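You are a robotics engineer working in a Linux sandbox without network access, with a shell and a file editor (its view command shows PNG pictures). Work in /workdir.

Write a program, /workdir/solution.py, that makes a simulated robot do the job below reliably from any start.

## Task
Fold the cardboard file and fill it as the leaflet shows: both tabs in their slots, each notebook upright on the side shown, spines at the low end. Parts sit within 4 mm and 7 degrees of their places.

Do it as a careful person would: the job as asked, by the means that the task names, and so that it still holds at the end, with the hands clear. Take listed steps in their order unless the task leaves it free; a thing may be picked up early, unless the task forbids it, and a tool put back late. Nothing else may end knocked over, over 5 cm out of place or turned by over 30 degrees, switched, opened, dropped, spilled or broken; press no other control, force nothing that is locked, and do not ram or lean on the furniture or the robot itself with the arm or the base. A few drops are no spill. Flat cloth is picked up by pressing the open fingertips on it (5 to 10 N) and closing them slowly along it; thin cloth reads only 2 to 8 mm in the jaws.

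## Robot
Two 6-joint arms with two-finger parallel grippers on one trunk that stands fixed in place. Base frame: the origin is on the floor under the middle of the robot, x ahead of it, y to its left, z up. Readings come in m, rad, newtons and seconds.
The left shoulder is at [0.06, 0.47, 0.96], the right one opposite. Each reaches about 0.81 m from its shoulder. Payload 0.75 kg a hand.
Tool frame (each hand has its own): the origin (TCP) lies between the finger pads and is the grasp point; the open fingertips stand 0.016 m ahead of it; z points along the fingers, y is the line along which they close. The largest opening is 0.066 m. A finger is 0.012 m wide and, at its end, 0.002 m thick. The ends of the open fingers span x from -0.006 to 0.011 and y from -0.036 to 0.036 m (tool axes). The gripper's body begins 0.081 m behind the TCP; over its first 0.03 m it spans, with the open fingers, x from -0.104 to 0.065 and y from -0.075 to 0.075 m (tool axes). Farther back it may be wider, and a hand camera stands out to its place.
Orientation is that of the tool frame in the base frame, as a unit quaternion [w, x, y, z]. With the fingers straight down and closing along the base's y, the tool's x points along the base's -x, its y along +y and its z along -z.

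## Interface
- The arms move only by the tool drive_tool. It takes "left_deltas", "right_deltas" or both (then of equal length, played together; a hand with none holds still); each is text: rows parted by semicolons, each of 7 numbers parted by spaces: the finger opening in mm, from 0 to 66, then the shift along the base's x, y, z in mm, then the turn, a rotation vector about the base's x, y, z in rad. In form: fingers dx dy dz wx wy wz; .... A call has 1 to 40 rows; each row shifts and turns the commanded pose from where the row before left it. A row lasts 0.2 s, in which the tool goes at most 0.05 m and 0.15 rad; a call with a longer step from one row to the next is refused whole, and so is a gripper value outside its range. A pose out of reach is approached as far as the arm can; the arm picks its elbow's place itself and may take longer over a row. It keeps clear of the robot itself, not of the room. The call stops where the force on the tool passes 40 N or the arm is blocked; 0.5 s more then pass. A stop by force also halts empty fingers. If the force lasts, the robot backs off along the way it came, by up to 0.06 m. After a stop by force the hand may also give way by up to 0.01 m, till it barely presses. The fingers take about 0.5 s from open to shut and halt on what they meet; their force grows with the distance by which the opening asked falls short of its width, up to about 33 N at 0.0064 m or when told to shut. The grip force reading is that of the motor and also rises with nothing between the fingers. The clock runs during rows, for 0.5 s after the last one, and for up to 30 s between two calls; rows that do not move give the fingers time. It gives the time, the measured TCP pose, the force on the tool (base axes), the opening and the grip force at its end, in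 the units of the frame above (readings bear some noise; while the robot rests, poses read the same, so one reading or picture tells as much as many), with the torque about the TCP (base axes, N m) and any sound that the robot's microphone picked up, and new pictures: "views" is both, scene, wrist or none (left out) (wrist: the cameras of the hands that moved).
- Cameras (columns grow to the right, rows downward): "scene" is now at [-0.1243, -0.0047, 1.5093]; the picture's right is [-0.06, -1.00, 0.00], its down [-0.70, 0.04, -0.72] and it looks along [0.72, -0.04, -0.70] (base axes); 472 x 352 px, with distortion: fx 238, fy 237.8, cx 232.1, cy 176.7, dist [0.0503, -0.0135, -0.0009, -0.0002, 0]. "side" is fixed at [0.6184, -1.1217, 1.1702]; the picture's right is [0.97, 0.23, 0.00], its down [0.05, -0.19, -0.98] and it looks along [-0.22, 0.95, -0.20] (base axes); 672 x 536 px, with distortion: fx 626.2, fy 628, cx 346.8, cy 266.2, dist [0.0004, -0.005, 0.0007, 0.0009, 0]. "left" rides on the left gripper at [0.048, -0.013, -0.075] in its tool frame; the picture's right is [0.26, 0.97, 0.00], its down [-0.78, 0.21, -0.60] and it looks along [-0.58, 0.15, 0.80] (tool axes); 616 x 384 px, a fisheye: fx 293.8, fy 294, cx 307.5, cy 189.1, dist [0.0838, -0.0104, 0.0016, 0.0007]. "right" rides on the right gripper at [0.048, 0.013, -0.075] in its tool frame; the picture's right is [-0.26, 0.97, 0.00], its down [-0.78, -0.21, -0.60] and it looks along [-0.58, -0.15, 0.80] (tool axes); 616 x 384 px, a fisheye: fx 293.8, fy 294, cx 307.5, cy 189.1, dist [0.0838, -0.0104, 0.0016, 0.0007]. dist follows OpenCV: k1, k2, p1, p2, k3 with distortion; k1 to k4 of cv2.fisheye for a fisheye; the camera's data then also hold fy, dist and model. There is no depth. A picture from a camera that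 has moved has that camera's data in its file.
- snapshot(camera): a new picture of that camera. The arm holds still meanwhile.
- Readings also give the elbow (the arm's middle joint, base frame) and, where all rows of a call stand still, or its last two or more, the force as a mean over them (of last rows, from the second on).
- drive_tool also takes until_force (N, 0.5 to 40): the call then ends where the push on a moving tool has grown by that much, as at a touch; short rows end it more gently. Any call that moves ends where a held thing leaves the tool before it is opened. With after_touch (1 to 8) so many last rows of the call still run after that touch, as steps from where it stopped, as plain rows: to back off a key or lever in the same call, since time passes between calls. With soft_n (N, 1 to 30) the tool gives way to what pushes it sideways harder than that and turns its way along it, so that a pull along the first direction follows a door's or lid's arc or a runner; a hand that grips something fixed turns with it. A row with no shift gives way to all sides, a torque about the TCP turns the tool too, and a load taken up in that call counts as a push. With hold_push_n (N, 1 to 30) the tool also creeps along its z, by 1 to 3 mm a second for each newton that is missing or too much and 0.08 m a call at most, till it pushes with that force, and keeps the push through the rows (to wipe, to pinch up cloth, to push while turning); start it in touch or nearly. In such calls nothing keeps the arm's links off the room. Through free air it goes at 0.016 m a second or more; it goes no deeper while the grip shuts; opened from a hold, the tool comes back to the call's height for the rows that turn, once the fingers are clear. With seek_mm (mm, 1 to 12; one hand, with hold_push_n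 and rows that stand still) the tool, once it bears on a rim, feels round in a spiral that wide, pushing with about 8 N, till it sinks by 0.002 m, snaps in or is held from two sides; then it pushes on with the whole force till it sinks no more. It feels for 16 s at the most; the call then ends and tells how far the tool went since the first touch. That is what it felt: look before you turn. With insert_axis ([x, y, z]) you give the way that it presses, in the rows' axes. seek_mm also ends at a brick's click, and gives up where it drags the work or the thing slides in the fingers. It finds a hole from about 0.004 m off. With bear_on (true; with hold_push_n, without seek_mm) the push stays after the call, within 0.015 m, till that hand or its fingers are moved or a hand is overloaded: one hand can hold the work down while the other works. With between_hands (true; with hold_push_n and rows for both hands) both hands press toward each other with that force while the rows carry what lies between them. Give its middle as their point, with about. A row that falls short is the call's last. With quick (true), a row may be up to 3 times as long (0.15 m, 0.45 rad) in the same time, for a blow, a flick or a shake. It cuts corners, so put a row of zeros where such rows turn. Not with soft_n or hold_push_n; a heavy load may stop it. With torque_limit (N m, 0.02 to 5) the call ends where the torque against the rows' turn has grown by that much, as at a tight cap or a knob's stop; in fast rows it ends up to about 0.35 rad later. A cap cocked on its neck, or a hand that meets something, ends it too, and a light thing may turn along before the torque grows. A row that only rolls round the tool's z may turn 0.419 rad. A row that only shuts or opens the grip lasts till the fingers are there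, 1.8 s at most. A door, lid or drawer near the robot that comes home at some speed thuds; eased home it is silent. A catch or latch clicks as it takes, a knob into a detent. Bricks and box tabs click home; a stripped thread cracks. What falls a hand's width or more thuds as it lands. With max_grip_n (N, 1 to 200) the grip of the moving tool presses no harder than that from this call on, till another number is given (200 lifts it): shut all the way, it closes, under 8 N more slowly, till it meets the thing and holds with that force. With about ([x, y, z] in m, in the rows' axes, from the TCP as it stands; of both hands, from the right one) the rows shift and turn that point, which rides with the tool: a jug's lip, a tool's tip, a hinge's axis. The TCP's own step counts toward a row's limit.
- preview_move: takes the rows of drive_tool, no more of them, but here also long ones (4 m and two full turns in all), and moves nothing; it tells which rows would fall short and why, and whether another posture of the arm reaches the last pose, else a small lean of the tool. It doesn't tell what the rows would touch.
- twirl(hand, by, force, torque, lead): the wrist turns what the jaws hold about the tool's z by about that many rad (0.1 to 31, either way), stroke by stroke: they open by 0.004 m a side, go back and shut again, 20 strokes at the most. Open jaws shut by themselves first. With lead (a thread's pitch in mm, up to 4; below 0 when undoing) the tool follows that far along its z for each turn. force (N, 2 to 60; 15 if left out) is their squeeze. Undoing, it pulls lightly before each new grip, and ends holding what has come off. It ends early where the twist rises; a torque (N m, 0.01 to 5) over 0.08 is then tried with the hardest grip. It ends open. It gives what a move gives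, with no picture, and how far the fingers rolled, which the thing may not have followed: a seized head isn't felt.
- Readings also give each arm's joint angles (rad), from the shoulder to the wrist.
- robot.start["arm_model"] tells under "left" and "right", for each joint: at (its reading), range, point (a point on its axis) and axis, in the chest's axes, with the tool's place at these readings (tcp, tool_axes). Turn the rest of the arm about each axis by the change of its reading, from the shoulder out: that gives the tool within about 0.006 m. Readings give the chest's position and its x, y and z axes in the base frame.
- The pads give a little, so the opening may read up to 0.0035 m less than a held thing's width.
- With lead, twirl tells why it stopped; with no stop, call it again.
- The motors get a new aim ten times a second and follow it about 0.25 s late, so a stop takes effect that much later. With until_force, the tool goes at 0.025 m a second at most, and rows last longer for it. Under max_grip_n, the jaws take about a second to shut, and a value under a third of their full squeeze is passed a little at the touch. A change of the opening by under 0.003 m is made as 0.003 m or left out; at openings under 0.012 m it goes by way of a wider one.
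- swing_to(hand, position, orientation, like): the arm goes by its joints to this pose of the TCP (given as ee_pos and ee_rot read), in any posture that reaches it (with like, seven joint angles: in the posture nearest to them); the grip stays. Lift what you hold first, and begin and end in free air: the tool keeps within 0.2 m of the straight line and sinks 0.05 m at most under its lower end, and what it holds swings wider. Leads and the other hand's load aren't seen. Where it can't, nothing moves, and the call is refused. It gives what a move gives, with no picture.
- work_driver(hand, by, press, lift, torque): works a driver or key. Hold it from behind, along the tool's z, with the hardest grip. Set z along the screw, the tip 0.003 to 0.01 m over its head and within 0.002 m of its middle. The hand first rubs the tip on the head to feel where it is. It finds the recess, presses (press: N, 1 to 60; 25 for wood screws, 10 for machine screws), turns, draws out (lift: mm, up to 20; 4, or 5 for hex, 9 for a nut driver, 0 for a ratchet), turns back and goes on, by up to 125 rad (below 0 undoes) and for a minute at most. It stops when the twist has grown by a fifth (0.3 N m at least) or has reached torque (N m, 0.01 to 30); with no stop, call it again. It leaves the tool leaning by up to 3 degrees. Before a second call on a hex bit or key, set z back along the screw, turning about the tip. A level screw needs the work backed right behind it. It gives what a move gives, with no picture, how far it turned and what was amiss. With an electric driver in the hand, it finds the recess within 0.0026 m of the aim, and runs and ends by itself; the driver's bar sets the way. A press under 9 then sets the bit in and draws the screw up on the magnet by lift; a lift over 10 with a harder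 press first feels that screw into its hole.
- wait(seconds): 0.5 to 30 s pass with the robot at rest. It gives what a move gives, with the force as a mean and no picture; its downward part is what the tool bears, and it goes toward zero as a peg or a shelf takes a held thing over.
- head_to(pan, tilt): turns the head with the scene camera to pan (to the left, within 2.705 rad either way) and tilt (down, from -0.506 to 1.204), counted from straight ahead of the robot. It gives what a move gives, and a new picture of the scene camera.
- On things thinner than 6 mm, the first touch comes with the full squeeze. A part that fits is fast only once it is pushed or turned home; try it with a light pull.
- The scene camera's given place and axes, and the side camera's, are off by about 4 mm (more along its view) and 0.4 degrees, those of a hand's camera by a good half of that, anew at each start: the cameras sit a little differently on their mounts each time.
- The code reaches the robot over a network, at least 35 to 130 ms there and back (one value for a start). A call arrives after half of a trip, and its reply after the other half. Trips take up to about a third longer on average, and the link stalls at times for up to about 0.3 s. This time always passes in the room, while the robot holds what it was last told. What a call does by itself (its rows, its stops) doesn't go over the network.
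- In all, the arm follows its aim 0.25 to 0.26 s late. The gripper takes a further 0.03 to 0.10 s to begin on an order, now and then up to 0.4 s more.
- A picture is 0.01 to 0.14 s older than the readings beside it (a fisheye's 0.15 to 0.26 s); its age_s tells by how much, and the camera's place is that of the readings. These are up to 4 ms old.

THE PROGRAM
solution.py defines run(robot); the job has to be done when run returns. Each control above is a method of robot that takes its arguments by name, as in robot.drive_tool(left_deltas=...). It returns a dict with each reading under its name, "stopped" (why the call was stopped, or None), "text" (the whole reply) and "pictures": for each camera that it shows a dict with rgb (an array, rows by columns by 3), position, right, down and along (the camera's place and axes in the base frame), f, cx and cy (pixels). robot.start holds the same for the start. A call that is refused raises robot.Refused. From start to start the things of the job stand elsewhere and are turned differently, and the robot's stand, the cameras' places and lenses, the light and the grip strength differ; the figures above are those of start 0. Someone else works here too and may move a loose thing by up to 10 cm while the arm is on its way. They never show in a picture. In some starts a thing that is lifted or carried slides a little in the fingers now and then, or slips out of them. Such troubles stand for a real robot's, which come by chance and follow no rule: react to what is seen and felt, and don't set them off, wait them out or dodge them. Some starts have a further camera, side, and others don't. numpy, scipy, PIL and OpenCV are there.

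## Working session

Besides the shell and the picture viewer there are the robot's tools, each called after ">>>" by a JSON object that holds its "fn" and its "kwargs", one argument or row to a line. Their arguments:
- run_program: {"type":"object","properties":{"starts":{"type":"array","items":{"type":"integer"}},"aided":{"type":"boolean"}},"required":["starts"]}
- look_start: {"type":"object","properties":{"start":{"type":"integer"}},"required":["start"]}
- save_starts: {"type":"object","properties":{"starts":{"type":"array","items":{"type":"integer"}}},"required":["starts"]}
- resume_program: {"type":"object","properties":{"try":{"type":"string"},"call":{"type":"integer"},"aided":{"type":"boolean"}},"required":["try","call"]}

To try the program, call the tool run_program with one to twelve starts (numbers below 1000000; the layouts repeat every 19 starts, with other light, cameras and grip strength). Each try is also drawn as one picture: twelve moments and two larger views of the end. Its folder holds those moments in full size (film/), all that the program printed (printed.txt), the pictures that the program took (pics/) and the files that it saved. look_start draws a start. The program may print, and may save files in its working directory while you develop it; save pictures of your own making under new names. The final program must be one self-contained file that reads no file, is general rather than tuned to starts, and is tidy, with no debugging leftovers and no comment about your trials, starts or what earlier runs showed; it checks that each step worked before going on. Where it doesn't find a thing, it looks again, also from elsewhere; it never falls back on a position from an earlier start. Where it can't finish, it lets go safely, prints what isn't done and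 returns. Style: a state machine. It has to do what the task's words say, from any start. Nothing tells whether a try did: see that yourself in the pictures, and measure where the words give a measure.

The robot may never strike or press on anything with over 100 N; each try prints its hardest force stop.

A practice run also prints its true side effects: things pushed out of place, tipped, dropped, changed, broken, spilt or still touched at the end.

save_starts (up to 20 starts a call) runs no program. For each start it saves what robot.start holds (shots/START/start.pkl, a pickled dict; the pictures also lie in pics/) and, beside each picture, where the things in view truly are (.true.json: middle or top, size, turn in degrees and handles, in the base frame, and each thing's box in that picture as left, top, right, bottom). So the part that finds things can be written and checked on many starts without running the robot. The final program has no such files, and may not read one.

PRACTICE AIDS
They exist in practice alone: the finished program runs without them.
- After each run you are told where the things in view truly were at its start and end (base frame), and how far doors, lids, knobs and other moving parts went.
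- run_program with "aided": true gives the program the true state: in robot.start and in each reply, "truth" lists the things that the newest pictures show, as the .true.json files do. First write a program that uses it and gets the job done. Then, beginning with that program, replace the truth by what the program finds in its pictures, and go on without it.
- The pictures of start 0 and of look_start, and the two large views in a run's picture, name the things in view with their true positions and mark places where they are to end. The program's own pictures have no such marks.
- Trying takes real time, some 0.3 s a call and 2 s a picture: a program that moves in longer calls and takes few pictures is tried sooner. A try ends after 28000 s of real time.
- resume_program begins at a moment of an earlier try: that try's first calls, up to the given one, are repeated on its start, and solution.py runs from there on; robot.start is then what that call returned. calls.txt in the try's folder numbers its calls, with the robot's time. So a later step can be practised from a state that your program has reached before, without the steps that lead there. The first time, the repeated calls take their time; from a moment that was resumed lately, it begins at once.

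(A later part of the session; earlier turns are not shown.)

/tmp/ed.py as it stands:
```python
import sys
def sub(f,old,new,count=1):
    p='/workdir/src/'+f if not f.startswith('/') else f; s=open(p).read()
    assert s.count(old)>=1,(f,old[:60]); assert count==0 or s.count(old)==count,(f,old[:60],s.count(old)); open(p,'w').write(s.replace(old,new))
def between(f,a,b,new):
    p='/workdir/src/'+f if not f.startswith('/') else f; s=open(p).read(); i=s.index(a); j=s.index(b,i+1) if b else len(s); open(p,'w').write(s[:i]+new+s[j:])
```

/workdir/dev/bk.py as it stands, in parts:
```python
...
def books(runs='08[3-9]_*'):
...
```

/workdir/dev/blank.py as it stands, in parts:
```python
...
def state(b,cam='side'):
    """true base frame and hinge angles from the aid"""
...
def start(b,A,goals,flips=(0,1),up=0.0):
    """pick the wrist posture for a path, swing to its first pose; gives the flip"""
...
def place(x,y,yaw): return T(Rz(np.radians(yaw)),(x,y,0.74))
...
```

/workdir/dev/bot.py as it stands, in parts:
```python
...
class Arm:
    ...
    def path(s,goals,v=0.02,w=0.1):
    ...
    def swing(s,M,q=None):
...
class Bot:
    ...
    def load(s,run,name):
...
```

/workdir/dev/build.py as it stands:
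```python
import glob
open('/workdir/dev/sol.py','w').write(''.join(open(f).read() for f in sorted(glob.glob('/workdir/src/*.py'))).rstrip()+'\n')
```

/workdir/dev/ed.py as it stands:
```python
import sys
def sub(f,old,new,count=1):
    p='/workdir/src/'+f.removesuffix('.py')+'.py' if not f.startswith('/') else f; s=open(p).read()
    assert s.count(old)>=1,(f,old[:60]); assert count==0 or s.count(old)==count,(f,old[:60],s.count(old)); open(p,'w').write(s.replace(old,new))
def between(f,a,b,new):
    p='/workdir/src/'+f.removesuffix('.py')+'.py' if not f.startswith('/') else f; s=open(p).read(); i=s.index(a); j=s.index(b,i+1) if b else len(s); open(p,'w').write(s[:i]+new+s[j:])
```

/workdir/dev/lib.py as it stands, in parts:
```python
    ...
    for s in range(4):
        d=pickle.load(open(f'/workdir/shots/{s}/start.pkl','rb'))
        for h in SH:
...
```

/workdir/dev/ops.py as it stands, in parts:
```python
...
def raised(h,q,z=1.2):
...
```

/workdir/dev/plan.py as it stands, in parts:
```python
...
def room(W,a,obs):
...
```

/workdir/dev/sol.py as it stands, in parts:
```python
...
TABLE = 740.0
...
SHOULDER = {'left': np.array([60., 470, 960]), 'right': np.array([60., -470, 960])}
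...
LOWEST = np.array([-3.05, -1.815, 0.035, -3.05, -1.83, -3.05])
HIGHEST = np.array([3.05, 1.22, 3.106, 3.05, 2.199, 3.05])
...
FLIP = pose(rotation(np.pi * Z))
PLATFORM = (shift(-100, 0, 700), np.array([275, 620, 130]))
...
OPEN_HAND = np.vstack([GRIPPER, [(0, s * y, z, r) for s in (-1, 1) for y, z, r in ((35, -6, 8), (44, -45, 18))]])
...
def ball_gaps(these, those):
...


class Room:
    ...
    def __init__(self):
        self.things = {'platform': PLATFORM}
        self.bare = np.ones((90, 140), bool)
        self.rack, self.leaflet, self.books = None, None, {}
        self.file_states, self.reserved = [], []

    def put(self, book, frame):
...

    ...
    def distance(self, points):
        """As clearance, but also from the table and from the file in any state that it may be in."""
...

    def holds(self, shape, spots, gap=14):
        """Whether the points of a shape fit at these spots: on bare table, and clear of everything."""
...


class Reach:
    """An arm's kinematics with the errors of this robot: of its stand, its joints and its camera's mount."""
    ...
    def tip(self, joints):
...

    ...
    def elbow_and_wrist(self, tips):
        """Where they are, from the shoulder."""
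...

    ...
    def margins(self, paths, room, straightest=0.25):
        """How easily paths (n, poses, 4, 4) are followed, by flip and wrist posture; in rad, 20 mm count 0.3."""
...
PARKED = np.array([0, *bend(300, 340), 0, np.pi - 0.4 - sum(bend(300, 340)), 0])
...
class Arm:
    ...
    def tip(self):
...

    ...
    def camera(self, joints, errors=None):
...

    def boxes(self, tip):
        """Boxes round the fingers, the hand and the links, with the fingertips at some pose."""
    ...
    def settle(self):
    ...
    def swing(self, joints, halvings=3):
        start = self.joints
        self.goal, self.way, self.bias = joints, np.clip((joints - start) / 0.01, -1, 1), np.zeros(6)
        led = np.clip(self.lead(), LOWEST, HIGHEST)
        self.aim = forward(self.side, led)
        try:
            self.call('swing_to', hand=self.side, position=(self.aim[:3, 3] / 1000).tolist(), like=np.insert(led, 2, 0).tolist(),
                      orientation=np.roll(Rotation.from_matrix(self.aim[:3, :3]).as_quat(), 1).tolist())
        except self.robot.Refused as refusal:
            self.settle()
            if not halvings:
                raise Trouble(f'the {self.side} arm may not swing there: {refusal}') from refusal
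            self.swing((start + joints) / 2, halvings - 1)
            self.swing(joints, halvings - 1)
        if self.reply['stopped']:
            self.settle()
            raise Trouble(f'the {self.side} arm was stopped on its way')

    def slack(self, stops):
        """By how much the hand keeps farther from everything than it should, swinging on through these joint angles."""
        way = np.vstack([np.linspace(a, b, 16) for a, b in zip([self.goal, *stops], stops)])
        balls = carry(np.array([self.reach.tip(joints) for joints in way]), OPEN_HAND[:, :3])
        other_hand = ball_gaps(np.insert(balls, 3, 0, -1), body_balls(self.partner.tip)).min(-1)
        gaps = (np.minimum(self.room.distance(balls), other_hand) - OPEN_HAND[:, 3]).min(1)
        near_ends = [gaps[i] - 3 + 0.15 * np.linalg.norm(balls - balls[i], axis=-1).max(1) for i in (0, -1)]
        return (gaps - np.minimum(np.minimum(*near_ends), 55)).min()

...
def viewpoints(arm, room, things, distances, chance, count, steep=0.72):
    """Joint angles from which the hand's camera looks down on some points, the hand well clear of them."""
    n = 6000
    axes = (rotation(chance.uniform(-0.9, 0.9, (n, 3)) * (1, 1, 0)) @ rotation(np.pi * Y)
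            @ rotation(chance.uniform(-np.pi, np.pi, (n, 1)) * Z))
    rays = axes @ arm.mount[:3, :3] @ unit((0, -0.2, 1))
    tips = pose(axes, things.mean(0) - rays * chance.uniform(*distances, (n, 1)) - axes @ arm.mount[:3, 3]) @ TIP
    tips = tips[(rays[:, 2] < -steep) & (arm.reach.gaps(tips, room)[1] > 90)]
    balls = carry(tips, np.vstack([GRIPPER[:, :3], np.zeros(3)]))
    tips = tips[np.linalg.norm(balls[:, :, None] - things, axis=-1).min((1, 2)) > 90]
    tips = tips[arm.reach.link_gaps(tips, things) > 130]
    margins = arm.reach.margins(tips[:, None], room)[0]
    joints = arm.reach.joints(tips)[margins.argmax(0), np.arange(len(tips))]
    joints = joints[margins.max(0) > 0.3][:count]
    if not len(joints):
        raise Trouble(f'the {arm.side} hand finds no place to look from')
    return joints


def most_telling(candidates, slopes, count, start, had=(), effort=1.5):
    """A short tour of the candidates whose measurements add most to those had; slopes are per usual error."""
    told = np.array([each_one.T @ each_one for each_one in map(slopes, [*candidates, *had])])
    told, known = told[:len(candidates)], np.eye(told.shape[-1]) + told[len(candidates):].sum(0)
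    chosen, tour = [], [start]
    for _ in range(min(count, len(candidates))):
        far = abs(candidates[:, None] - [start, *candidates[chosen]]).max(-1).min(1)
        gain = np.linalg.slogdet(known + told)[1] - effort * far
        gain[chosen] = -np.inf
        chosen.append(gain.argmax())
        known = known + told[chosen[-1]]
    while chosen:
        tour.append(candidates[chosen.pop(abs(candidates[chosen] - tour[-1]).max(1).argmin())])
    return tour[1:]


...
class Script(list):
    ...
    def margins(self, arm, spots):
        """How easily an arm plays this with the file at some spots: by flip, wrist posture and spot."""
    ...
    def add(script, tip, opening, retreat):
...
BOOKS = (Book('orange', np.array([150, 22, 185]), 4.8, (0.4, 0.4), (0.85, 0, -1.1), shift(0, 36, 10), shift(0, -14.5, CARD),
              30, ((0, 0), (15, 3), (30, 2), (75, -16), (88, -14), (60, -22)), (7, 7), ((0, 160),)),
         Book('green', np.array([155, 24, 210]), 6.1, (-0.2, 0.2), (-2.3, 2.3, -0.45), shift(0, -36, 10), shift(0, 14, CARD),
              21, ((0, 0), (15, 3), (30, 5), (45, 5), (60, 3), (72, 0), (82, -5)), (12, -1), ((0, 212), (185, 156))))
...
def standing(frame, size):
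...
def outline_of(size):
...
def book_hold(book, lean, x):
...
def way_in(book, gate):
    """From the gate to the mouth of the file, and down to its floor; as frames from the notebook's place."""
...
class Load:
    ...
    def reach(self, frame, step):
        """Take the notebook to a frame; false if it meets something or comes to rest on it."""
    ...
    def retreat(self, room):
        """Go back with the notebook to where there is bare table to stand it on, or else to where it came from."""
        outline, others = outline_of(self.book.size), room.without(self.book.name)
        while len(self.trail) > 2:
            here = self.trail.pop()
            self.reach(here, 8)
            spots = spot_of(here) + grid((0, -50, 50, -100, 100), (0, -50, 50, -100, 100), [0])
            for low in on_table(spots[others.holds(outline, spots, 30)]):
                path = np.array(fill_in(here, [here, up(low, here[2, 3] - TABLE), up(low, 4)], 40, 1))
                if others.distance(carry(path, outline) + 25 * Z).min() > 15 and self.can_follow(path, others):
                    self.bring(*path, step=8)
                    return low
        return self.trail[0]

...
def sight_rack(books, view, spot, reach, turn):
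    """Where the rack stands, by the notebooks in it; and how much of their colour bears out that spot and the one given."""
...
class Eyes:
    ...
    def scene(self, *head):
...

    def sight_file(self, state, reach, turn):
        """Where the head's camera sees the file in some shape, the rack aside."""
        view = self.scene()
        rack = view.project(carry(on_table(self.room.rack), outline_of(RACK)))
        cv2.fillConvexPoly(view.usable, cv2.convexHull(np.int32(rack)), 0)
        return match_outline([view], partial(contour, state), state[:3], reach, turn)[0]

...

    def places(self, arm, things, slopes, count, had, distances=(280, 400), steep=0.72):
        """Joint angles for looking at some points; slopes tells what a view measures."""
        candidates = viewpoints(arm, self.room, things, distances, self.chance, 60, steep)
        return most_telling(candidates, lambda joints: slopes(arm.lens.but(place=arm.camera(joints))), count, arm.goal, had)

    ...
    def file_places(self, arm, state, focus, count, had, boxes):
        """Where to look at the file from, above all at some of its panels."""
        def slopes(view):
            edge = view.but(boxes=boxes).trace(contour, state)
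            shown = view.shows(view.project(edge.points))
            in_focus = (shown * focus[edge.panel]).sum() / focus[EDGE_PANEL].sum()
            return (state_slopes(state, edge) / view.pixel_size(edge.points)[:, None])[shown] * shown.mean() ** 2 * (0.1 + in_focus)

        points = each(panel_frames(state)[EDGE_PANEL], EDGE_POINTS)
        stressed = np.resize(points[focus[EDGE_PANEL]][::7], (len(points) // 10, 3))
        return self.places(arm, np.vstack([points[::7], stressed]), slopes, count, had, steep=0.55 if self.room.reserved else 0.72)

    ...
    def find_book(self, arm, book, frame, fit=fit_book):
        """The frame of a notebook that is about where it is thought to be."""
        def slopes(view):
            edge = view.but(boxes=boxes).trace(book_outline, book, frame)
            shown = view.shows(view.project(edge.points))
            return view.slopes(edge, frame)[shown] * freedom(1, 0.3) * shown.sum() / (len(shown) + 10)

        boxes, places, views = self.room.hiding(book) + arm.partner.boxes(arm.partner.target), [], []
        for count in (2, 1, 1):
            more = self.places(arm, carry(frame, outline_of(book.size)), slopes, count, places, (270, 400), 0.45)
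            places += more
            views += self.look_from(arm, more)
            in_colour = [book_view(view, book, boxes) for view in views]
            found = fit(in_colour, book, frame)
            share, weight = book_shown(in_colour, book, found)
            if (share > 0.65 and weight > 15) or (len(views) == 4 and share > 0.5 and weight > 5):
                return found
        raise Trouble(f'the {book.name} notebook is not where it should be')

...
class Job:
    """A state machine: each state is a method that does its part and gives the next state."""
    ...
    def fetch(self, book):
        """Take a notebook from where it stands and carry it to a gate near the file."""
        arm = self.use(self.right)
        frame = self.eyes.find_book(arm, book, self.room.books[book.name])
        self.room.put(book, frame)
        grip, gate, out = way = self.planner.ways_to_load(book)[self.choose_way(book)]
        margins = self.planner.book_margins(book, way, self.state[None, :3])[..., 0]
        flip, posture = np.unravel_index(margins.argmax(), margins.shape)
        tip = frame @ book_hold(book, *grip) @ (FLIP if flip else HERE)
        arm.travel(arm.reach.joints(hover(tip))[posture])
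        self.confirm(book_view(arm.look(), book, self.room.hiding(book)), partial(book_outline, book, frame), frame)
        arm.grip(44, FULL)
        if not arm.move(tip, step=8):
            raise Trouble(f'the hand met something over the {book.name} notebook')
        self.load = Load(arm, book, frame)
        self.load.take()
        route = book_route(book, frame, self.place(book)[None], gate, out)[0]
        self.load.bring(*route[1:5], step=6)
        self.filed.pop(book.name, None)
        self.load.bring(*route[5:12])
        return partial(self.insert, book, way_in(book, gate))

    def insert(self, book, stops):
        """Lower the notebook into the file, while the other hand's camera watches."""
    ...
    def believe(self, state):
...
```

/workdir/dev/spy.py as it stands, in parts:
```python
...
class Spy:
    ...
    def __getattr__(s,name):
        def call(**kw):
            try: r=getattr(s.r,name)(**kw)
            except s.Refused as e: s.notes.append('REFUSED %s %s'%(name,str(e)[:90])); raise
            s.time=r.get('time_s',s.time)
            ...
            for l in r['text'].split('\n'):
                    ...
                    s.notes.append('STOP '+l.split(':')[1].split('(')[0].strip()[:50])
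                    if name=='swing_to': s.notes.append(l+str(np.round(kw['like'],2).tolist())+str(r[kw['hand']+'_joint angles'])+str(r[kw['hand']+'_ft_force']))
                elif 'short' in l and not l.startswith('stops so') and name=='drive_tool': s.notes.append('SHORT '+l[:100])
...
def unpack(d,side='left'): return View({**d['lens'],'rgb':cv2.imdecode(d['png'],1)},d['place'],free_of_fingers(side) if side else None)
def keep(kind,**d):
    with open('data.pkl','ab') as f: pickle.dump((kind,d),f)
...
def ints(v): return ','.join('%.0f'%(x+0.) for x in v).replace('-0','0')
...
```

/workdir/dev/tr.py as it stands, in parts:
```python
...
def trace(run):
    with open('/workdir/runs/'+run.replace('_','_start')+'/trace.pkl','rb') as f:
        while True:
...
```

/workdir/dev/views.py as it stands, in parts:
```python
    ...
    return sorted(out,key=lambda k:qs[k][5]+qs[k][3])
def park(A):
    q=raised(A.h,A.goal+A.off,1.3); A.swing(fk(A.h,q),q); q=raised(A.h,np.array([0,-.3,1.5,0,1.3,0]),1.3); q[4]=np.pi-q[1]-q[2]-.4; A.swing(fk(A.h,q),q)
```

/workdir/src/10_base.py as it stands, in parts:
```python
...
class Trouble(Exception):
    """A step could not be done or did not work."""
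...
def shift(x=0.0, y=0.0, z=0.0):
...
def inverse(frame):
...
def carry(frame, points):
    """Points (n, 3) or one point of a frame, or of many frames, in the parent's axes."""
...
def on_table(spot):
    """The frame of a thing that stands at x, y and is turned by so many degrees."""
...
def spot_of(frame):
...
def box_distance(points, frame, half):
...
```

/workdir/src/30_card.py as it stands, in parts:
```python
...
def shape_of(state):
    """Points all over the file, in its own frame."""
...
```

```bash
cd /workdir; cat > dev/tr2.py <<'E'
from tr import *
for d in trace(sys.argv[1]):
    if int(sys.argv[2])<=d['n']<=int(sys.argv[3]) and d['side'][0] in (sys.argv[4:] or ['lr'])[0]:
        print(d['n'],d['side'][0],'/'.join(f[:7] for f in d['fn']),d['rows'],'T',ints(d['target'][:3,3]),'yaw%.0f'%spot_of(d['target'])[2],'miss',ints((d['tip']-d['target'])[:3,3]),'w%.0f/%.1f'%(d['opening'],d['width']),'F',ints(d['force']),'STOP'*bool(d['stopped']))
E
python3 dev/tr2.py 091_213 620 686 r; sed -n 1,25p runs/091_start213/out.txt | cut -c1-150 | tail -8
```

```text
620 r look/grip 1 T 295,-180,1012 yaw-173 miss 1,0,-1 w66/65.8 F 5,5,2 
621 r travel/swing 1 T 366,-116,1112 yaw164 miss 0,-1,1 w66/65.8 F -5,-9,-7 
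622 r travel/swing 1 T 366,-116,1022 yaw164 miss 0,1,-2 w66/65.8 F 5,9,3 
623 r look/grip 1 T 366,-116,1022 yaw164 miss -1,1,-3 w66/65.8 F 6,9,3 
624 r fetch/grip 1 T 366,-116,1022 yaw164 miss -1,1,-3 w44/43.8 F 6,8,2 
625 r fetch/move 15 T 385,-121,904 yaw164 miss 1,-1,1 w44/43.8 F 0,1,2 
626 r take/grip 1 T 385,-121,904 yaw164 miss 1,-1,1 w0/21.7 F -1,-1,6 
627 r reach/move 2 T 386,-122,914 yaw164 miss 0,-1,-4 w0/21.7 F 1,2,-9 
628 r reach/move 1 T 386,-122,914 yaw164 miss 0,-1,-3 w0/21.7 F 0,1,-9 
629 r reach/move 1 T 386,-122,914 yaw164 miss 0,-1,-3 w0/21.7 F 0,1,-8 
630 r reach/move 12 T 386,-122,982 yaw164 miss 1,-1,-4 w0/21.7 F 0,0,-8 
631 r reach/move 5 T 386,-122,1046 yaw164 miss 0,0,-4 w0/21.7 F -5,-8,-8 
632 r reach/move 5 T 371,-98,1049 yaw180 miss 1,2,-3 w0/21.7 F 0,2,-7 
633 r reach/move 5 T 355,-74,1053 yaw-164 miss 0,2,0 w0/21.7 F -4,-9,-8 
634 r reach/move 5 T 339,-49,1056 yaw-148 miss 1,2,0 w0/21.7 F -5,-9,-8 
635 r reach/move 5 T 323,-25,1056 yaw-132 miss 0,2,-1 w0/21.7 F -5,-10,-9 
636 r reach/move 5 T 306,-1,1056 yaw-116 miss -2,-1,-1 w0/21.7 F -5,-11,-9 
637 r reach/move 5 T 290,23,1059 yaw-100 miss -1,0,-2 w0/21.7 F -5,-11,-10 
649 r reach/move 1 T 291,20,1058 yaw-100 miss 0,2,-6 w0/21.7 F 7,14,1 
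650 r reach/move 1 T 291,20,1052 yaw-100 miss 0,1,-5 w0/21.7 F 7,14,1 
651 r reach/move 1 T 291,20,1050 yaw-100 miss 0,2,-4 w0/21.7 F 7,14,1 
661 r reach/move 1 T 291,21,1050 yaw-99 miss 26,-9,-1 w0/21.7 F -3,-4,-5 
662 r reach/move 1 T 291,21,1052 yaw-99 miss 26,-8,-10 w0/21.7 F -6,-11,-10 
663 r reach/move 1 T 291,21,1058 yaw-99 miss 27,-8,-10 w0/21.7 F -6,-12,-10 
664 r reach/move 1 T 290,21,1058 yaw-99 miss 27,-8,-10 w0/21.7 F -6,-12,-10 
665 r reach/move 5 T 306,-3,1055 yaw-115 miss 29,-8,-16 w0/21.7 F 7,12,1 
666 r reach/move 5 T 322,-27,1055 yaw-131 miss 28,-7,-15 w0/21.7 F 5,7,-4 
667 r reach/move 5 T 338,-51,1055 yaw-147 miss 28,-8,-14 w0/21.7 F 6,10,-2 
668 r reach/move 5 T 354,-75,1051 yaw-163 miss 27,-8,-15 w0/21.7 F 7,10,-1 
669 r reach/move 5 T 369,-99,1047 yaw-180 miss 26,-9,-13 w0/21.7 F 3,5,-3 
670 r reach/move 5 T 384,-123,1044 yaw164 miss 27,-8,-12 w0/21.7 F -7,-8,-8 
671 r reach/move 8 T 384,-123,980 yaw164 miss 32,-10,-6 w0/21.8 F 6,4,11 
672 r reach/move 1 T 384,-123,980 yaw164 miss 33,-10,-6 w0/21.7 F 6,4,11 
673 r reach/move 5 T 401,-89,980 yaw164 miss 26,-10,-11 w0/21.7 F -8,-12,-7 
674 r reach/move 5 T 418,-56,980 yaw164 miss 25,-9,-12 w0/21.7 F -10,-14,-8 
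675 r reach/move 5 T 434,-22,980 yaw164 miss 21,-18,-10 w0/21.7 F -4,-6,-4 
676 r reach/move 5 T 434,-22,953 yaw164 miss 1,0,-16 w0/21.7 F 11,14,0 
677 r reach/move 4 T 434,-22,926 yaw164 miss 0,0,-11 w0/21.7 F 10,12,-1 
678 r reach/move 4 T 434,-22,899 yaw164 miss 9,-4,8 w0/21.7 F 5,2,19 
679 r let_go/grip 1 T 434,-22,899 yaw164 miss 9,-4,9 w66/66.0 F -4,-7,-2 
680 r park/swing 1 T 375,-110,1090 yaw159 miss 0,1,3 w66/66.0 F 6,10,4 
681 r park/swing 1 T 452,-464,1098 yaw178 miss 1,1,3 w66/66.0 F 6,1,4 
 413 curl low wall:0(0.29)        @398,267,-87 F 59/64/62 S 57/63/62 L 53/63/24 T 36/1/1 !lwt+12,liw-12 
 455 latch low wall:0(0.30)       @404,268,-88 F 57/87/59 S 57/87/62 L 88/86/93 T 34/1/1 click slip
 473 slide l 440,180,120          @443,179,121 F 57/87/59 S 57/87/62 L 88/86/93 T 34/1/1 
 504 curl tall wall:2(0.40)       @444,181,121 F 57/87/63 S 57/87/62 L 88/86/93 T 46/84/2 
 559 latch tall wall:0(0.33)      @447,180,121 F 54/87/86 S 54/87/86 L 87/86/93 T 86/95/84 slip click
 579 stand first side:2(0.39)     @446,180,120 F 91/89/89 S 54/89/89 L 90/86/93 T 90/95/85 
 598 stand second side:0(0.54)    @446,181,120 F 91/89/89 S 91/89/89 L 90/86/93 T 90/95/85 
 613 slide l 280,20,80            @282,20,80 F 91/89/89 S 91/89/89 L 90/86/93 T 90/95/85 
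```

```bash
cd /workdir; ls runs/*/data.pkl | wc -l; ls -la runs/08[3-9]*/data.pkl /tmp/F.pkl; df -h /workdir | tail -1
```

```text
58
-rw-r--r-- 1 agent agent 15580010 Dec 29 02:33 runs/083_start213/data.pkl
-rw-r--r-- 1 agent agent 20083085 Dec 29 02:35 runs/083_start214/data.pkl
-rw-r--r-- 1 agent agent 24101890 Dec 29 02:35 runs/083_start217/data.pkl
-rw-r--r-- 1 agent agent 22074023 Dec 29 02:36 runs/083_start224/data.pkl
-rw-r--r-- 1 agent agent  2044334 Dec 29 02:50 runs/084_start217/data.pkl
-rw-r--r-- 1 agent agent  1352693 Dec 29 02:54 runs/085_start217/data.pkl
-rw-r--r-- 1 agent agent  1377808 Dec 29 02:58 runs/086_start213/data.pkl
-rw-r--r-- 1 agent agent  1401812 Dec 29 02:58 runs/086_start214/data.pkl
-rw-r--r-- 1 agent agent  8398656 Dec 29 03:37 runs/088_start228/data.pkl
-rw-r--r-- 1 agent agent 11865400 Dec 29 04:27 runs/089_start228/data.pkl
-rw-r--r-- 1 agent agent 12035111 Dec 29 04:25 runs/089_start230/data.pkl
/dev/vda        252G  3.2G   78G   4% /ls: cannot access '/tmp/F.pkl': No such file or directory
```

```bash
cd /workdir; cat > dev/edit.py <<'E'
from ed import *
between('55_arm',"    def slack(self","    def park","""    def balls(self, postures):
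        \"\"\"Balls round the open hand and the forearm, for each of some postures.\"\"\"
        tips = np.array([self.reach.tip(joints) for joints in postures])
        forearm = SHOULDER[self.side] + np.linspace(*self.reach.elbow_and_wrist(tips), 6, axis=1)
        centres = np.hstack([carry(tips, OPEN_HAND[:, :3]), forearm])
        return np.insert(centres, 3, np.r_[OPEN_HAND[:, 3], [45] * 6], 2)

    def gaps(self, stops):
        \"\"\"How near the arm comes to anything as it swings through some postures, and its balls on the way.\"\"\"
        balls = self.balls(np.vstack([np.linspace(a, b, 16) for a, b in zip(stops, stops[1:])]))
        other_arm = ball_gaps(balls, self.partner.balls([self.partner.goal])[0]).min(-1)
        return np.minimum(self.room.distance(balls[..., :3]) - balls[..., 3], other_arm).min(1), balls

    def slack(self, stops):
        \"\"\"By how much the arm keeps farther from everything than it should, swinging on through these postures.\"\"\"
        gaps, balls = self.gaps([self.goal, *stops])
        near_ends = [gaps[i] - 3 + 0.15 * np.linalg.norm(balls - balls[i], axis=-1).max(1) for i in (0, -1)]
        return (gaps - np.minimum(np.minimum(*near_ends), 55)).min()

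    def travel(self, joints):
        \"\"\"Go to these joint angles by the shortest way that is clear.\"\"\"
        rise, descend = raised(self.side, self.goal), raised(self.side, joints)
        both = self.reach.joints(shift(z=90) @ self.reach.tip(joints))
        over = np.clip(both[abs(both - joints).sum(1).argmin()], LOWEST + 0.05, HIGHEST - 0.05)
        routes = [[*leave, *arrive, joints] for leave in ([], [rise]) for arrive in ([], [over], [descend], [descend, over])]
        for stop in max([*routes, [PARKED, joints]], key=lambda stops: min(self.slack(stops), 0) - 0.5 * len(stops)):
            self.swing(stop)

""")
sub('55_arm',"""        if self.reply['stopped']:
            self.settle()
            raise Trouble(f'the {self.side} arm was stopped on its way')
""","""        if self.reply['stopped']:
            self.partner.reply = self.reply
            self.partner.settle()
            self.settle()
            if halvings:
                self.swing(start, 0)
            raise Trouble(f'the {self.side} arm was stopped on its way')
""")
sub('57_cal',"""    joints = joints[margins.max(0) > 0.3][:count]
""","""    joints = joints[margins.max(0) > 0.3]
    if room.reserved:
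        joints = np.array([there for there in joints[:3 * count] if arm.gaps([PARKED, there])[0].min() > 35])
""")
sub('57_cal',"""place to look from')
    return joints
""","""place to look from')
    return joints[:count]
""")
sub('65_books',"""            for low in on_table(spots[others.holds(outline, spots, 30)]):
""","""            for low in on_table(spots[others.holds(outline, spots, 30) & (here[2, 3] > TABLE + 130)]):
""")
S='/workdir/dev/spy.py'
between(S,"def keep(","START=","""KEPT=[0]
def keep(kind,**d):
    with open('data%s.pkl'%(KEPT[0]//25 or ''),'ab') as f: pickle.dump((kind,d),f)
    KEPT[0]+=1
def records(run):
    for i in range(20):
        p=run+'/data%s.pkl'%(i or '')
        if not os.path.exists(p): return
        with open(p,'rb') as f:
            while True:
                try: yield pickle.load(f)
                except EOFError: break
""")
E
python3 dev/edit.py && python3 dev/build.py; grep -n 'body_balls\|ball_gaps' src/*.py; cat > dev/c2.py <<'E'
"""how many viewpoints are left for the watcher, at the moments of watching"""
from tr import *
import types
def setup(run):
    st=pickle.load(open('/workdir/runs/'+run.replace('_','_start')+'/start.pkl','rb')); r=types.SimpleNamespace(start=st); return Job(r)
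for run in sys.argv[1:]:
    j=setup(run); last={}; done=set()
    for d in trace(run):
        if d['side']=='left' and d['control']=='swing_to' and 'right' in last and last['right']['fn'][-1]=='move' and last['right']['width']>18 and d['doing'][:5] in('orang','green') and d['doing'] not in done:
            done.add(d['doing']); R=last['right']; book=BOOKS[d['doing'][0]=='g']; grip,gate=eval(d['doing'].split(':')[1].rsplit('(',1)[0])[:2]
            j.right.reach=Reach('right',R['errors']); j.left.reach=Reach('left',d['errors']); j.right.goal=R['goal']; j.left.goal=PARKED; j.believe(d['state']); hold=book_hold(book,*grip)
            if (R['target'][:3,0]@(j.place(book)@hold)[:3,0])<0: hold=hold@FLIP
            j.room.reserved=[]; j.room.things={'platform':PLATFORM}
            if book.name=='green': j.room.put(BOOKS[0],j.place(BOOKS[0]))
            for f in j.place(book)@way_in(book,gate): j.room.reserved+=[standing(f,book.size),*j.right.boxes(f@hold)]
            out=[]; t0=time.time()
            for things,dist,steep in ((carry(j.place(book)@way_in(book,gate)[0],outline_of(book.size)),(270,400),.45),(carry(j.place(book),outline_of(book.size)),(270,400),.45),(carry(on_table(j.state[:3]),shape_of(j.state)),(280,400),.55)):
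                try:
                    V=viewpoints(j.left,j.room,things,dist,j.eyes.chance,60,steep); E=np.array([carry(inverse(on_table(j.state[:3])),j.left.camera(q)[:3,3]) for q in V]); az=np.degrees(np.arctan2(E[:,1],E[:,0])); el=np.degrees(np.arctan2(E[:,2]-60,np.hypot(E[:,0],E[:,1])))
                    out.append('%d az %s el %s'%(len(V),ints(np.percentile(az,[5,50,95])),ints(np.percentile(el,[5,50,100]))))
                except Trouble: out.append('NONE')
            print(run,d['doing'][:26],ints(j.state[:3]),' | '.join(out),'%.1fs'%(time.time()-t0))
        last[d['side']]=d
E
python3 dev/c2.py 091_247 091_213 091_243 091_244
```

```text
src/50_room.py:17:def body_balls(tips):
src/50_room.py:23:def ball_gaps(these, those):
src/55_arm.py:190:        other_arm = ball_gaps(balls, self.partner.balls([self.partner.goal])[0]).min(-1)
src/60_moves.py:58:        mine = body_balls(path)
src/60_moves.py:61:            margin, others = hold.margins(arm.partner, spots).max((0, 1)), body_balls(tip)
src/60_moves.py:66:            out.append(np.minimum(margin, 0.01 * ball_gaps(mine, others).min()))
091_247 orange:(75, -16),(0, 160), 379,61,110 60 az -46,10,71 el 51,61,83 | 60 az -65,-19,45 el 35,50,87 | 60 az -66,-17,50 el 32,44,64 2.8s
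091_247 green:(82, -5),(0, 212),4( 379,59,109 60 az -42,31,72 el 53,61,77 | 60 az -68,-13,38 el 35,44,68 | 60 az -64,-21,41 el 32,45,65 2.1s
091_213 orange:(15, 3),(0, 160),0( 281,20,80 60 az -20,6,41 el 48,56,74 | 60 az -51,-11,30 el 34,42,59 | 60 az -60,-8,36 el 32,43,59 2.0s
091_243 orange:(15, 3),(0, 160),0( 279,21,80 60 az -19,8,41 el 48,57,73 | 60 az -51,-9,30 el 34,43,59 | 60 az -49,-7,37 el 32,43,59 2.1s
091_243 green:(15, 3),(185, 156),0 279,20,80 NONE | 60 az -45,-15,42 el 34,41,62 | 60 az -50,-6,42 el 32,41,59 2.4s
091_243 green:(30, 5),(0, 212),0(0 279,20,80 60 az -4,29,61 el 52,59,75 | 60 az -52,-2,56 el 35,43,65 | 60 az -51,0,44 el 32,44,64 3.1s
091_244 orange:(75, -16),(0, 160), 380,79,89 60 az -21,31,87 el 51,62,83 | 60 az -44,3,67 el 35,49,87 | 60 az -53,3,69 el 32,45,64 3.1s
091_244 green:(72, 0),(0, 212),2(0 383,79,89 60 az 3,45,73 el 53,61,79 | 60 az -53,12,53 el 35,44,69 | 60 az -49,-2,59 el 33,44,62 3.1s
```

```bash
cd /workdir; cat > dev/edit.py <<'E'
from ed import *
between('57_cal',"    joints = joints[margins.max(0) > 0.3]\n","\n\ndef most_telling","""    joints = joints[margins.max(0) > 0.3][:3 * count]
    if room.reserved:
        joints = joints[[arm.gaps([PARKED, there])[0].min() > 35 for there in joints]]
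    return joints[:count]
""")
sub('57_cal',"""    told = np.array([each_one""","""    if not len(candidates):
        raise Trouble('there is no place to look from')
    told = np.array([each_one""")
sub('75_eyes',"""    def places(self, arm, things, slopes, count, had, distances=(280, 400), steep=0.72):
""","""    def places(self, arm, things, slopes, count, had, steep):
""")
sub('75_eyes',"""        candidates = viewpoints(arm, self.room, things, distances, self.chance, 60, steep)
""","""        candidates = viewpoints(arm, self.room, things, (275, 400), self.chance, 60, steep)
        if len(candidates) < 12:
            candidates = np.vstack([candidates, viewpoints(arm, self.room, things, (400, 560), self.chance, 60, steep)])
""")
sub('75_eyes',"had, steep=0.55 if","had, 0.55 if")
sub('75_eyes',"places, (270, 400), 0.45)","places, 0.45)")
sub('75_eyes',"    def sight_file","""    def sight_book(self, book):
        \"\"\"Notice if a notebook stands elsewhere than it is thought to, in the rack or on the table.\"\"\"
        spot, merit, before = sight_rack([book], self.scene(), spot_of(self.room.books[book.name] @ inverse(book.slot)), 416, 180)
        if merit > max(0.5, 1.5 * before):
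            frame = on_table(spot) @ book.slot
            in_rack = box_distance(frame[:3, 3], *self.room.things['rack']) < 0
            self.room.put(book, frame if in_rack else on_table(spot_of(frame)))

    def sight_file""")
sub('80_job',"""        frame = self.eyes.find_book(arm, book, self.room.books[book.name])
""","""        if self.tries[book.name] > 1 and book.name not in self.filed:
            self.eyes.sight_book(book)
        frame = self.eyes.find_book(arm, book, self.room.books[book.name])
""")
E
python3 dev/edit.py && python3 dev/build.py; sed -i 's/(270,400),.45),(carry(j.place(book),o/(400,560),.45),(carry(j.place(book),o/' dev/c2.py; python3 dev/c2.py 091_243; sed -n 20,75p src/60_moves.py; cp -r src dev/src_092
```

```text
091_243 orange:(15, 3),(0, 160),0( 279,21,80 60 az -18,22,57 el 47,55,75 | 60 az -51,-9,30 el 34,43,59 | 60 az -49,-7,37 el 32,43,59 3.6s
091_243 green:(15, 3),(185, 156),0 279,20,80 55 az -8,23,44 el 55,61,70 | 60 az -45,-15,42 el 34,41,62 | 60 az -50,-6,42 el 32,41,59 3.3s
091_243 green:(30, 5),(0, 212),0(0 279,20,80 60 az -1,31,60 el 50,59,71 | 60 az -52,-2,56 el 35,43,65 | 60 az -51,0,44 el 32,44,64 2.9s
        self.append(('move', poses, dict(opening=opening, step=step, angle=angle)))
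        return self

    def engage(self):
        self.approach = self.approach or len(self)
        return self

    def do(self, action, *args):
        self.engage().append((action, args, {}))
        return self

    def path(self, actions=None):
        poses = [p for action, args, _ in self[:actions] if action == 'move' for p in args]
        return np.array(poses[:1] + fill_in(poses[0], poses[1:], 45, 0.25))

    def card_gaps(self, path, panels):
        """How near the gripper's body comes to some panels, for both ways round."""
        balls = carry(shift(z=TABLE) @ np.array([path, path @ FLIP]), BODY[:, :3])
        gaps = card_distance(np.r_[0, 0, 0, self.state[3:]], balls) - BODY[:, 3:]
        return gaps[..., panels].min((1, 2, 3), initial=np.inf)

    def margins(self, arm, spots):
        """How easily an arm plays this with the file at some spots: by flip, wrist posture and spot."""
        path, approach = self.path(), self.path(self.approach)
        pushed = [('ear', s, self.panel[1]) for s in (FIRST, SECOND) if self.panel[0] == 'outer']
        still = [self.panel not in ('floor', *lineage(name)) and name not in pushed for name in PANELS]
        gaps = np.minimum(self.card_gaps(approach, slice(None)), self.card_gaps(path, still))
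        files = on_table(spots)[:, None]
        margins = np.minimum(arm.reach.margins(files @ path, arm.room), 0.13 + 0.015 * gaps[:, None, None])
        if self.aloft:
            fair = margins.max((0, 1)) > 0
            gaps = arm.reach.link_gaps(files[fair] @ self.aloft[0], carry(files[fair], self.aloft[1])).min(1)
            margins[..., fair] = np.minimum(margins[..., fair], 0.008 * (gaps - 70))
        return margins

    def hold_margins(self, arm, spots):
        """How easily the other arm takes each hold, clear of this one: by hold and spot."""
        files, path, out = on_table(spots)[:, None], self.path(), []
        mine = body_balls(path)
        for hold in self.holds:
            tip = hold.path()[-1:]
            margin, others = hold.margins(arm.partner, spots).max((0, 1)), body_balls(tip)
            fair = files[margin > 0]
            links = np.minimum(arm.reach.link_gaps(fair @ path[::2], carry(fair, others[:, :3])).min(1),
                               arm.partner.reach.link_gaps(fair @ tip, carry(fair, mine[::3, :3]))[:, 0])
            margin[margin > 0] = np.minimum(margin[margin > 0], 0.008 * (links - 90))
            out.append(np.minimum(margin, 0.01 * ball_gaps(mine, others).min()))
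        return np.array(out)


def hand(tip, along, closing):
    z = unit(along)
    y = unit(closing - z * (z @ closing))
    return pose(np.array([np.cross(y, z), y, z]).T, tip)
```

>>> {"fn": "run_program", "kwargs": {
  "starts": [247,213,244,250],
  "aided": true
}}

```text
start 247: the program ran to its end; ended at 1456 s after 753 calls; force stops 0; side effects: none; picture: runs/092_start247/film.png
truly, at the start (base frame, m): cardboard file middle [0.372, 0.171, 0.741], turned -71.0 degrees; orange notebook middle [0.638, -0.188, 0.842], turned 75.0 degrees; green notebook middle [0.708, -0.207, 0.855], turned 75.0 degrees; cardboard file first side middle [0.298, 0.133, 0.741], turned to -0.0 degrees (shut 90.0, open 0.0); cardboard file first side tall ear middle [0.322, 0.04, 0.741], turned to 0.0 degrees (shut 90.0, open 0.0); cardboard file tall outer wall middle [0.423, 0.022, 0.741], turned to 0.0 degrees (shut 90.0, open 0.0); cardboard file second side middle [0.452, 0.187, 0.741], turned to -0.0 degrees (shut 90.0, open 0.0); cardboard file second side tall ear middle [0.492, 0.099, 0.741], turned to 0.0 degrees (shut 90.0, open 0.0); cardboard file first side low ear middle [0.281, 0.253, 0.741], turned to 0.0 degrees (shut 90.0, open 0.0); cardboard file tall wall top middle [0.444, -0.039, 0.741], turned to -0.0 degrees (shut 90.0, open 0.0); cardboard file low outer wall middle [0.33, 0.291, 0.741], turned to 0.0 degrees (shut 90.0, open 0.0); cardboard file second side low ear middle [0.392, 0.291, 0.741], turned to 0.0 degrees (shut 90.0, open 0.0); cardboard file low wall top middle [0.32, 0.321, 0.741], turned to -0.0 degrees (shut 90.0, open 0.0); cardboard file tall inner wall middle [0.465, -0.098, 0.741], turned to -0.0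 degrees (shut 90.0, open 0.0); cardboard file low inner wall middle [0.309, 0.351, 0.741], turned to -0.0 degrees (shut 90.0, open 0.0); file leaflet middle [0.635, 0.355, 0.873], turned -46.0 degrees
truly, at the end (base frame, m): cardboard file middle [0.382, 0.115, 0.742], turned -62.0 degrees; orange notebook middle [0.639, -0.188, 0.842], turned 75.0 degrees; green notebook middle [0.708, -0.208, 0.855], turned 75.0 degrees; file leaflet middle [0.635, 0.355, 0.873], turned -46.0 degrees; blue cloth middle [0.459, 0.672, 0.761], its own corners [[0.413, 0.766, 0.741], [0.438, 0.656, 0.741], [0.512, 0.544, 0.741], [0.497, 0.773, 0.744]], 24% lying open; cardboard file low wall top middle [0.338, 0.198, 0.8], turned to 81.2 degrees (shut 90.0, open 0.0); cardboard file second side low ear middle [0.353, 0.207, 0.768], turned to 89.0 degrees (shut 90.0, open 0.0)
truly, parts that move: cardboard file first side turns from 90 (shut) to 0 (open) degrees: -0 at the start, -0 to 122.8 on the way, 90.6 at the end; cardboard file first side tall ear turns from 90 (shut) to 0 (open) degrees: 0 at the start, 0 to 118 on the way, 89 at the end; cardboard file tall outer wall turns from 90 (shut) to 0 (open) degrees: 0 at the start, -1.1 to 90.9 on the way, 89.8 at the end; cardboard file second side turns from 90 (shut) to 0 (open) degrees: -0 at the start, -0 to 125.5 on the way, 90.6 at the end; cardboard file second side tall ear turns from 90 (shut) to 0 (open) degrees: 0 at the start, 0 to 111.8 on the way, 89 at the end; cardboard file first side low ear turns from 90 (shut) to 0 (open) degrees: 0 at the start, 0 to 117.6 on the way, 89 at the end; cardboard file tall wall top turns from 90 (shut) to 0 (open) degrees: -0 at the start, -0.4 to 156.9 on the way, 94.9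 at the end; cardboard file low outer wall turns from 90 (shut) to 0 (open) degrees: 0 at the start, -2.6 to 95.2 on the way, 89.5 at the end
Trouble: no room to orange
Trouble: no room to orange
Trouble: no room to orange
Trouble: no room to orange
Trouble: no room to orange
Trouble: no room to orange
Not done: put the orange notebook in its place; put the green notebook in its place.

start 213: the program ran to its end; ended at 1588 s after 889 calls; force stops 0; side effects: none; picture: runs/092_start213/film.png
truly, at the start (base frame, m): cardboard file middle [0.415, 0.301, 0.741], turned -108.0 degrees; orange notebook middle [0.38, -0.111, 0.842], turned -25.0 degrees; green notebook middle [0.349, -0.176, 0.855], turned -25.0 degrees; notebook rack middle [0.364, -0.143, 0.775], turned -115.0 degrees; cardboard file tall inner wall middle [0.325, 0.031, 0.741], turned to -0.0 degrees (shut 90.0, open 0.0); cardboard file tall wall top middle [0.345, 0.091, 0.741], turned to -0.0 degrees (shut 90.0, open 0.0); cardboard file first side middle [0.334, 0.316, 0.741], turned to -0.0 degrees (shut 90.0, open 0.0); cardboard file first side tall ear middle [0.296, 0.227, 0.741], turned to 0.0 degrees (shut 90.0, open 0.0); cardboard file tall outer wall middle [0.365, 0.151, 0.741], turned to 0.0 degrees (shut 90.0, open 0.0); cardboard file first side low ear middle [0.394, 0.421, 0.741], turned to 0.0 degrees (shut 90.0, open 0.0); cardboard file second side middle [0.489, 0.264, 0.741], turned to -0.0 degrees (shut 90.0, open 0.0); cardboard file low outer wall middle [0.455, 0.421, 0.741], turned to 0.0 degrees (shut 90.0, open 0.0); cardboard file second side tall ear middle [0.466, 0.17, 0.741], turned to 0.0 degrees (shut 90.0, open 0.0); cardboard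 file second side low ear middle [0.505, 0.384, 0.741], turned to 0.0 degrees (shut 90.0, open 0.0); cardboard file low wall top middle [0.466, 0.452, 0.741], turned to -0.0 degrees (shut 90.0, open 0.0); cardboard file low inner wall middle [0.476, 0.482, 0.741], turned to -0.0 degrees (shut 90.0, open 0.0)
truly, at the end (base frame, m): cardboard file middle [0.273, 0.015, 0.741], turned 81.0 degrees; orange notebook middle [0.288, 0.011, 0.835], turned 81.0 degrees; green notebook middle [0.259, 0.016, 0.848], turned 81.0 degrees; blue plug middle [0.482, -0.579, 0.746], turned 0.0 degrees; green plug middle [0.58, -0.577, 0.746], turned 0.0 degrees; green plug middle [0.632, -0.585, 0.746], turned 0.0 degrees
truly, parts that move: cardboard file tall inner wall turns from 90 (shut) to 0 (open) degrees: -0 at the start, -0.3 to 103.3 on the way, 85.2 at the end; cardboard file tall wall top turns from 90 (shut) to 0 (open) degrees: -0 at the start, -0.3 to 156.8 on the way, 94.4 at the end; cardboard file first side turns from 90 (shut) to 0 (open) degrees: -0 at the start, -0 to 122.5 on the way, 90.6 at the end; cardboard file first side tall ear turns from 90 (shut) to 0 (open) degrees: 0 at the start, -0.7 to 119.5 on the way, 89 at the end; cardboard file tall outer wall turns from 90 (shut) to 0 (open) degrees: 0 at the start, -1.1 to 90.7 on the way, 89.8 at the end; cardboard file first side low ear turns from 90 (shut) to 0 (open) degrees: 0 at the start, 0 to 120.4 on the way, 89 at the end; cardboard file second side turns from 90 (shut) to 0 (open) degrees: -0 at the start, -0 to 123.8 on the way, 90.6 at the end; cardboard file low outer wall turns from 90 (shut) to 0 (open) degrees: 0 at the start, -1.8 to 98.6 on the way, 89.5 at the end
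The file is folded and filled.

start 244: the program ran to its end; ended at 987 s after 535 calls; force stops 0; side effects: none; picture: runs/092_start244/film.png
truly, at the start (base frame, m): cardboard file middle [0.359, 0.267, 0.741], turned -39.0 degrees; orange notebook middle [0.581, -0.05, 0.842], turned 62.0 degrees; green notebook middle [0.645, -0.084, 0.855], turned 62.0 degrees; cardboard file first side middle [0.317, 0.196, 0.741], turned to -0.0 degrees (shut 90.0, open 0.0); cardboard file first side tall ear middle [0.386, 0.129, 0.741], turned to 0.0 degrees (shut 90.0, open 0.0); notebook rack middle [0.613, -0.067, 0.775], turned -28.0 degrees; cardboard file first side low ear middle [0.239, 0.288, 0.741], turned to 0.0 degrees (shut 90.0, open 0.0); cardboard file tall outer wall middle [0.482, 0.168, 0.741], turned to 0.0 degrees (shut 90.0, open 0.0); cardboard file low outer wall middle [0.26, 0.346, 0.741], turned to 0.0 degrees (shut 90.0, open 0.0); cardboard file second side middle [0.419, 0.323, 0.741], turned to -0.0 degrees (shut 90.0, open 0.0); cardboard file second side low ear middle [0.312, 0.38, 0.741], turned to 0.0 degrees (shut 90.0, open 0.0); cardboard file tall wall top middle [0.532, 0.128, 0.741], turned to -0.0 degrees (shut 90.0, open 0.0); cardboard file low wall top middle [0.235, 0.366, 0.741], turned to -0.0 degrees (shut 90.0, open 0.0); cardboard file second side tall ear middle [0.499, 0.269, 0.741], turned to 0.0 degrees (shut 90.0, open 0.0); cardboard file tall inner wall middle [0.58, 0.089, 0.741], turned to -0.0 degrees (shut 90.0, open 0.0); cardboard file low inner wall middle [0.21, 0.386, 0.741], turned to -0.0 degrees (shut 90.0, open 0.0)
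truly, at the end (base frame, m): cardboard file middle [0.422, 0.257, 0.741], turned -38.0 degrees; orange notebook middle [0.581, -0.05, 0.842], turned 62.0 degrees; green notebook middle [0.645, -0.084, 0.855], turned 62.0 degrees; file leaflet middle [0.61, 0.4, 0.873], turned -40.0 degrees; cardboard file second side low ear middle [0.364, 0.355, 0.767], turned to 17.1 degrees (shut 90.0, open 0.0); cardboard file second side middle [0.465, 0.293, 0.786], turned to 62.0 degrees (shut 90.0, open 0.0); cardboard file second side tall ear middle [0.531, 0.233, 0.799], turned to 62.3 degrees (shut 90.0, open 0.0); cardboard file first side low ear middle [0.312, 0.29, 0.766], turned to 16.0 degrees (shut 90.0, open 0.0); cardboard file low outer wall middle [0.323, 0.335, 0.742], turned to 0.1 degrees (shut 90.0, open 0.0); cardboard file low wall top middle [0.298, 0.355, 0.742], turned to 0.3 degrees (shut 90.0, open 0.0); cardboard file low inner wall middle [0.273, 0.375, 0.742], turned to 0.1 degrees (shut 90.0, open 0.0); cardboard file first side middle [0.395, 0.204, 0.784], turned to 57.6 degrees (shut 90.0, open 0.0); cardboard file first side tall ear middle [0.469, 0.153, 0.797], turned to 60.5 degrees (shut 90.0, open 0.0); blue cloth middle [0.389, 0.743, 0.761], its own corners [[0.342, 0.836, 0.741], [0.367, 0.726, 0.741], [0.441, 0.614, 0.741], [0.426, 0.844, 0.744]], 24% lying open
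truly, parts that move: cardboard file first side turns from 90 (shut) to 0 (open) degrees: -0 at the start, -0 to 124 on the way, 57.6 at the end; cardboard file first side tall ear turns from 90 (shut) to 0 (open) degrees: 0 at the start, -0.8 to 114.4 on the way, 60.5 at the end; cardboard file first side low ear turns from 90 (shut) to 0 (open) degrees: 0 at the start, 0 to 59.4 on the way, 16 at the end; cardboard file tall outer wall turns from 90 (shut) to 0 (open) degrees: 0 at the start, -1 to 1.7 on the way, 0.1 at the end; cardboard file low outer wall turns from 90 (shut) to 0 (open) degrees: 0 at the start, -3.4 to 1.5 on the way, 0.1 at the end; cardboard file second side turns from 90 (shut) to 0 (open) degrees: -0 at the start, -0 to 122 on the way, 62 at the end; cardboard file second side low ear turns from 90 (shut) to 0 (open) degrees: 0 at the start, 0 to 60.7 on the way, 17.1 at the end; cardboard file tall wall top turns from 90 (shut) to 0 (open) degrees: -0 at the start, -0.1 to 0.1 on the way, -0.1 at the end
Not done: fold the first low ear; fold the second low ear; raise the tall wall; raise the low wall; curl the low wall; latch the low wall; curl the tall wall; latch the tall wall; stand the first side; stand the second side; put the orange notebook in its place; put the green notebook in its place.

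start 250: the program ran to its end; ended at 1850 s after 1013 calls; force stops 2, the hardest at 40 N; side effects: none; picture: runs/092_start250/film.png
truly, at the start (base frame, m): cardboard file middle [0.37, 0.34, 0.741], turned -88.0 degrees; orange notebook middle [0.361, -0.11, 0.842], turned 34.0 degrees; green notebook middle [0.401, -0.169, 0.855], turned 34.0 degrees; notebook rack middle [0.381, -0.14, 0.775], turned -56.0 degrees; cardboard file tall inner wall middle [0.378, 0.055, 0.741], turned to -0.0 degrees (shut 90.0, open 0.0); cardboard file tall wall top middle [0.376, 0.118, 0.741], turned to -0.0 degrees (shut 90.0, open 0.0); cardboard file first side tall ear middle [0.283, 0.23, 0.741], turned to 0.0 degrees (shut 90.0, open 0.0); cardboard file tall outer wall middle [0.375, 0.182, 0.741], turned to 0.0 degrees (shut 90.0, open 0.0); cardboard file first side middle [0.289, 0.326, 0.741], turned to -0.0 degrees (shut 90.0, open 0.0); cardboard file second side tall ear middle [0.463, 0.235, 0.741], turned to 0.0 degrees (shut 90.0, open 0.0); cardboard file second side middle [0.452, 0.331, 0.741], turned to -0.0 degrees (shut 90.0, open 0.0); cardboard file first side low ear middle [0.308, 0.445, 0.741], turned to 0.0 degrees (shut 90.0, open 0.0); file leaflet middle [0.64, 0.282, 0.873], turned -72.0 degrees; cardboard file low outer wall middle [0.366, 0.466, 0.741], turned to 0.0 degrees (shut 90.0, open 0.0); cardboard file second side low ear middle [0.425, 0.449, 0.741], turned to 0.0 degrees (shut 90.0, open 0.0)
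truly, at the end (base frame, m): cardboard file middle [0.276, 0.014, 0.741], turned 110.0 degrees; orange notebook middle [0.289, 0.014, 0.835], turned 110.0 degrees; green notebook middle [0.262, 0.007, 0.848], turned 109.0 degrees; blue plug middle [0.432, -0.529, 0.746], turned 0.0 degrees; green plug middle [0.53, -0.527, 0.746], turned 0.0 degrees; file leaflet middle [0.64, 0.282, 0.873], turned -72.0 degrees; green plug middle [0.582, -0.535, 0.746], turned 0.0 degrees
truly, parts that move: cardboard file tall inner wall turns from 90 (shut) to 0 (open) degrees: -0 at the start, -0.1 to 99.6 on the way, 87.9 at the end; cardboard file tall wall top turns from 90 (shut) to 0 (open) degrees: -0 at the start, -0.2 to 156.8 on the way, 91.8 at the end; cardboard file first side tall ear turns from 90 (shut) to 0 (open) degrees: 0 at the start, 0 to 119.6 on the way, 89 at the end; cardboard file tall outer wall turns from 90 (shut) to 0 (open) degrees: 0 at the start, -1.5 to 91 on the way, 89.8 at the end; cardboard file first side turns from 90 (shut) to 0 (open) degrees: -0 at the start, -0 to 121.5 on the way, 90.6 at the end; cardboard file second side tall ear turns from 90 (shut) to 0 (open) degrees: 0 at the start, -0.5 to 118.3 on the way, 89 at the end; cardboard file second side turns from 90 (shut) to 0 (open) degrees: -0 at the start, -0 to 122.6 on the way, 90.5 at the end; cardboard file first side low ear turns from 90 (shut) to 0 (open) degrees: 0 at the start, 0 to 121.3 on the way, 89 at the end
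Not done: put the orange notebook in its place.
```

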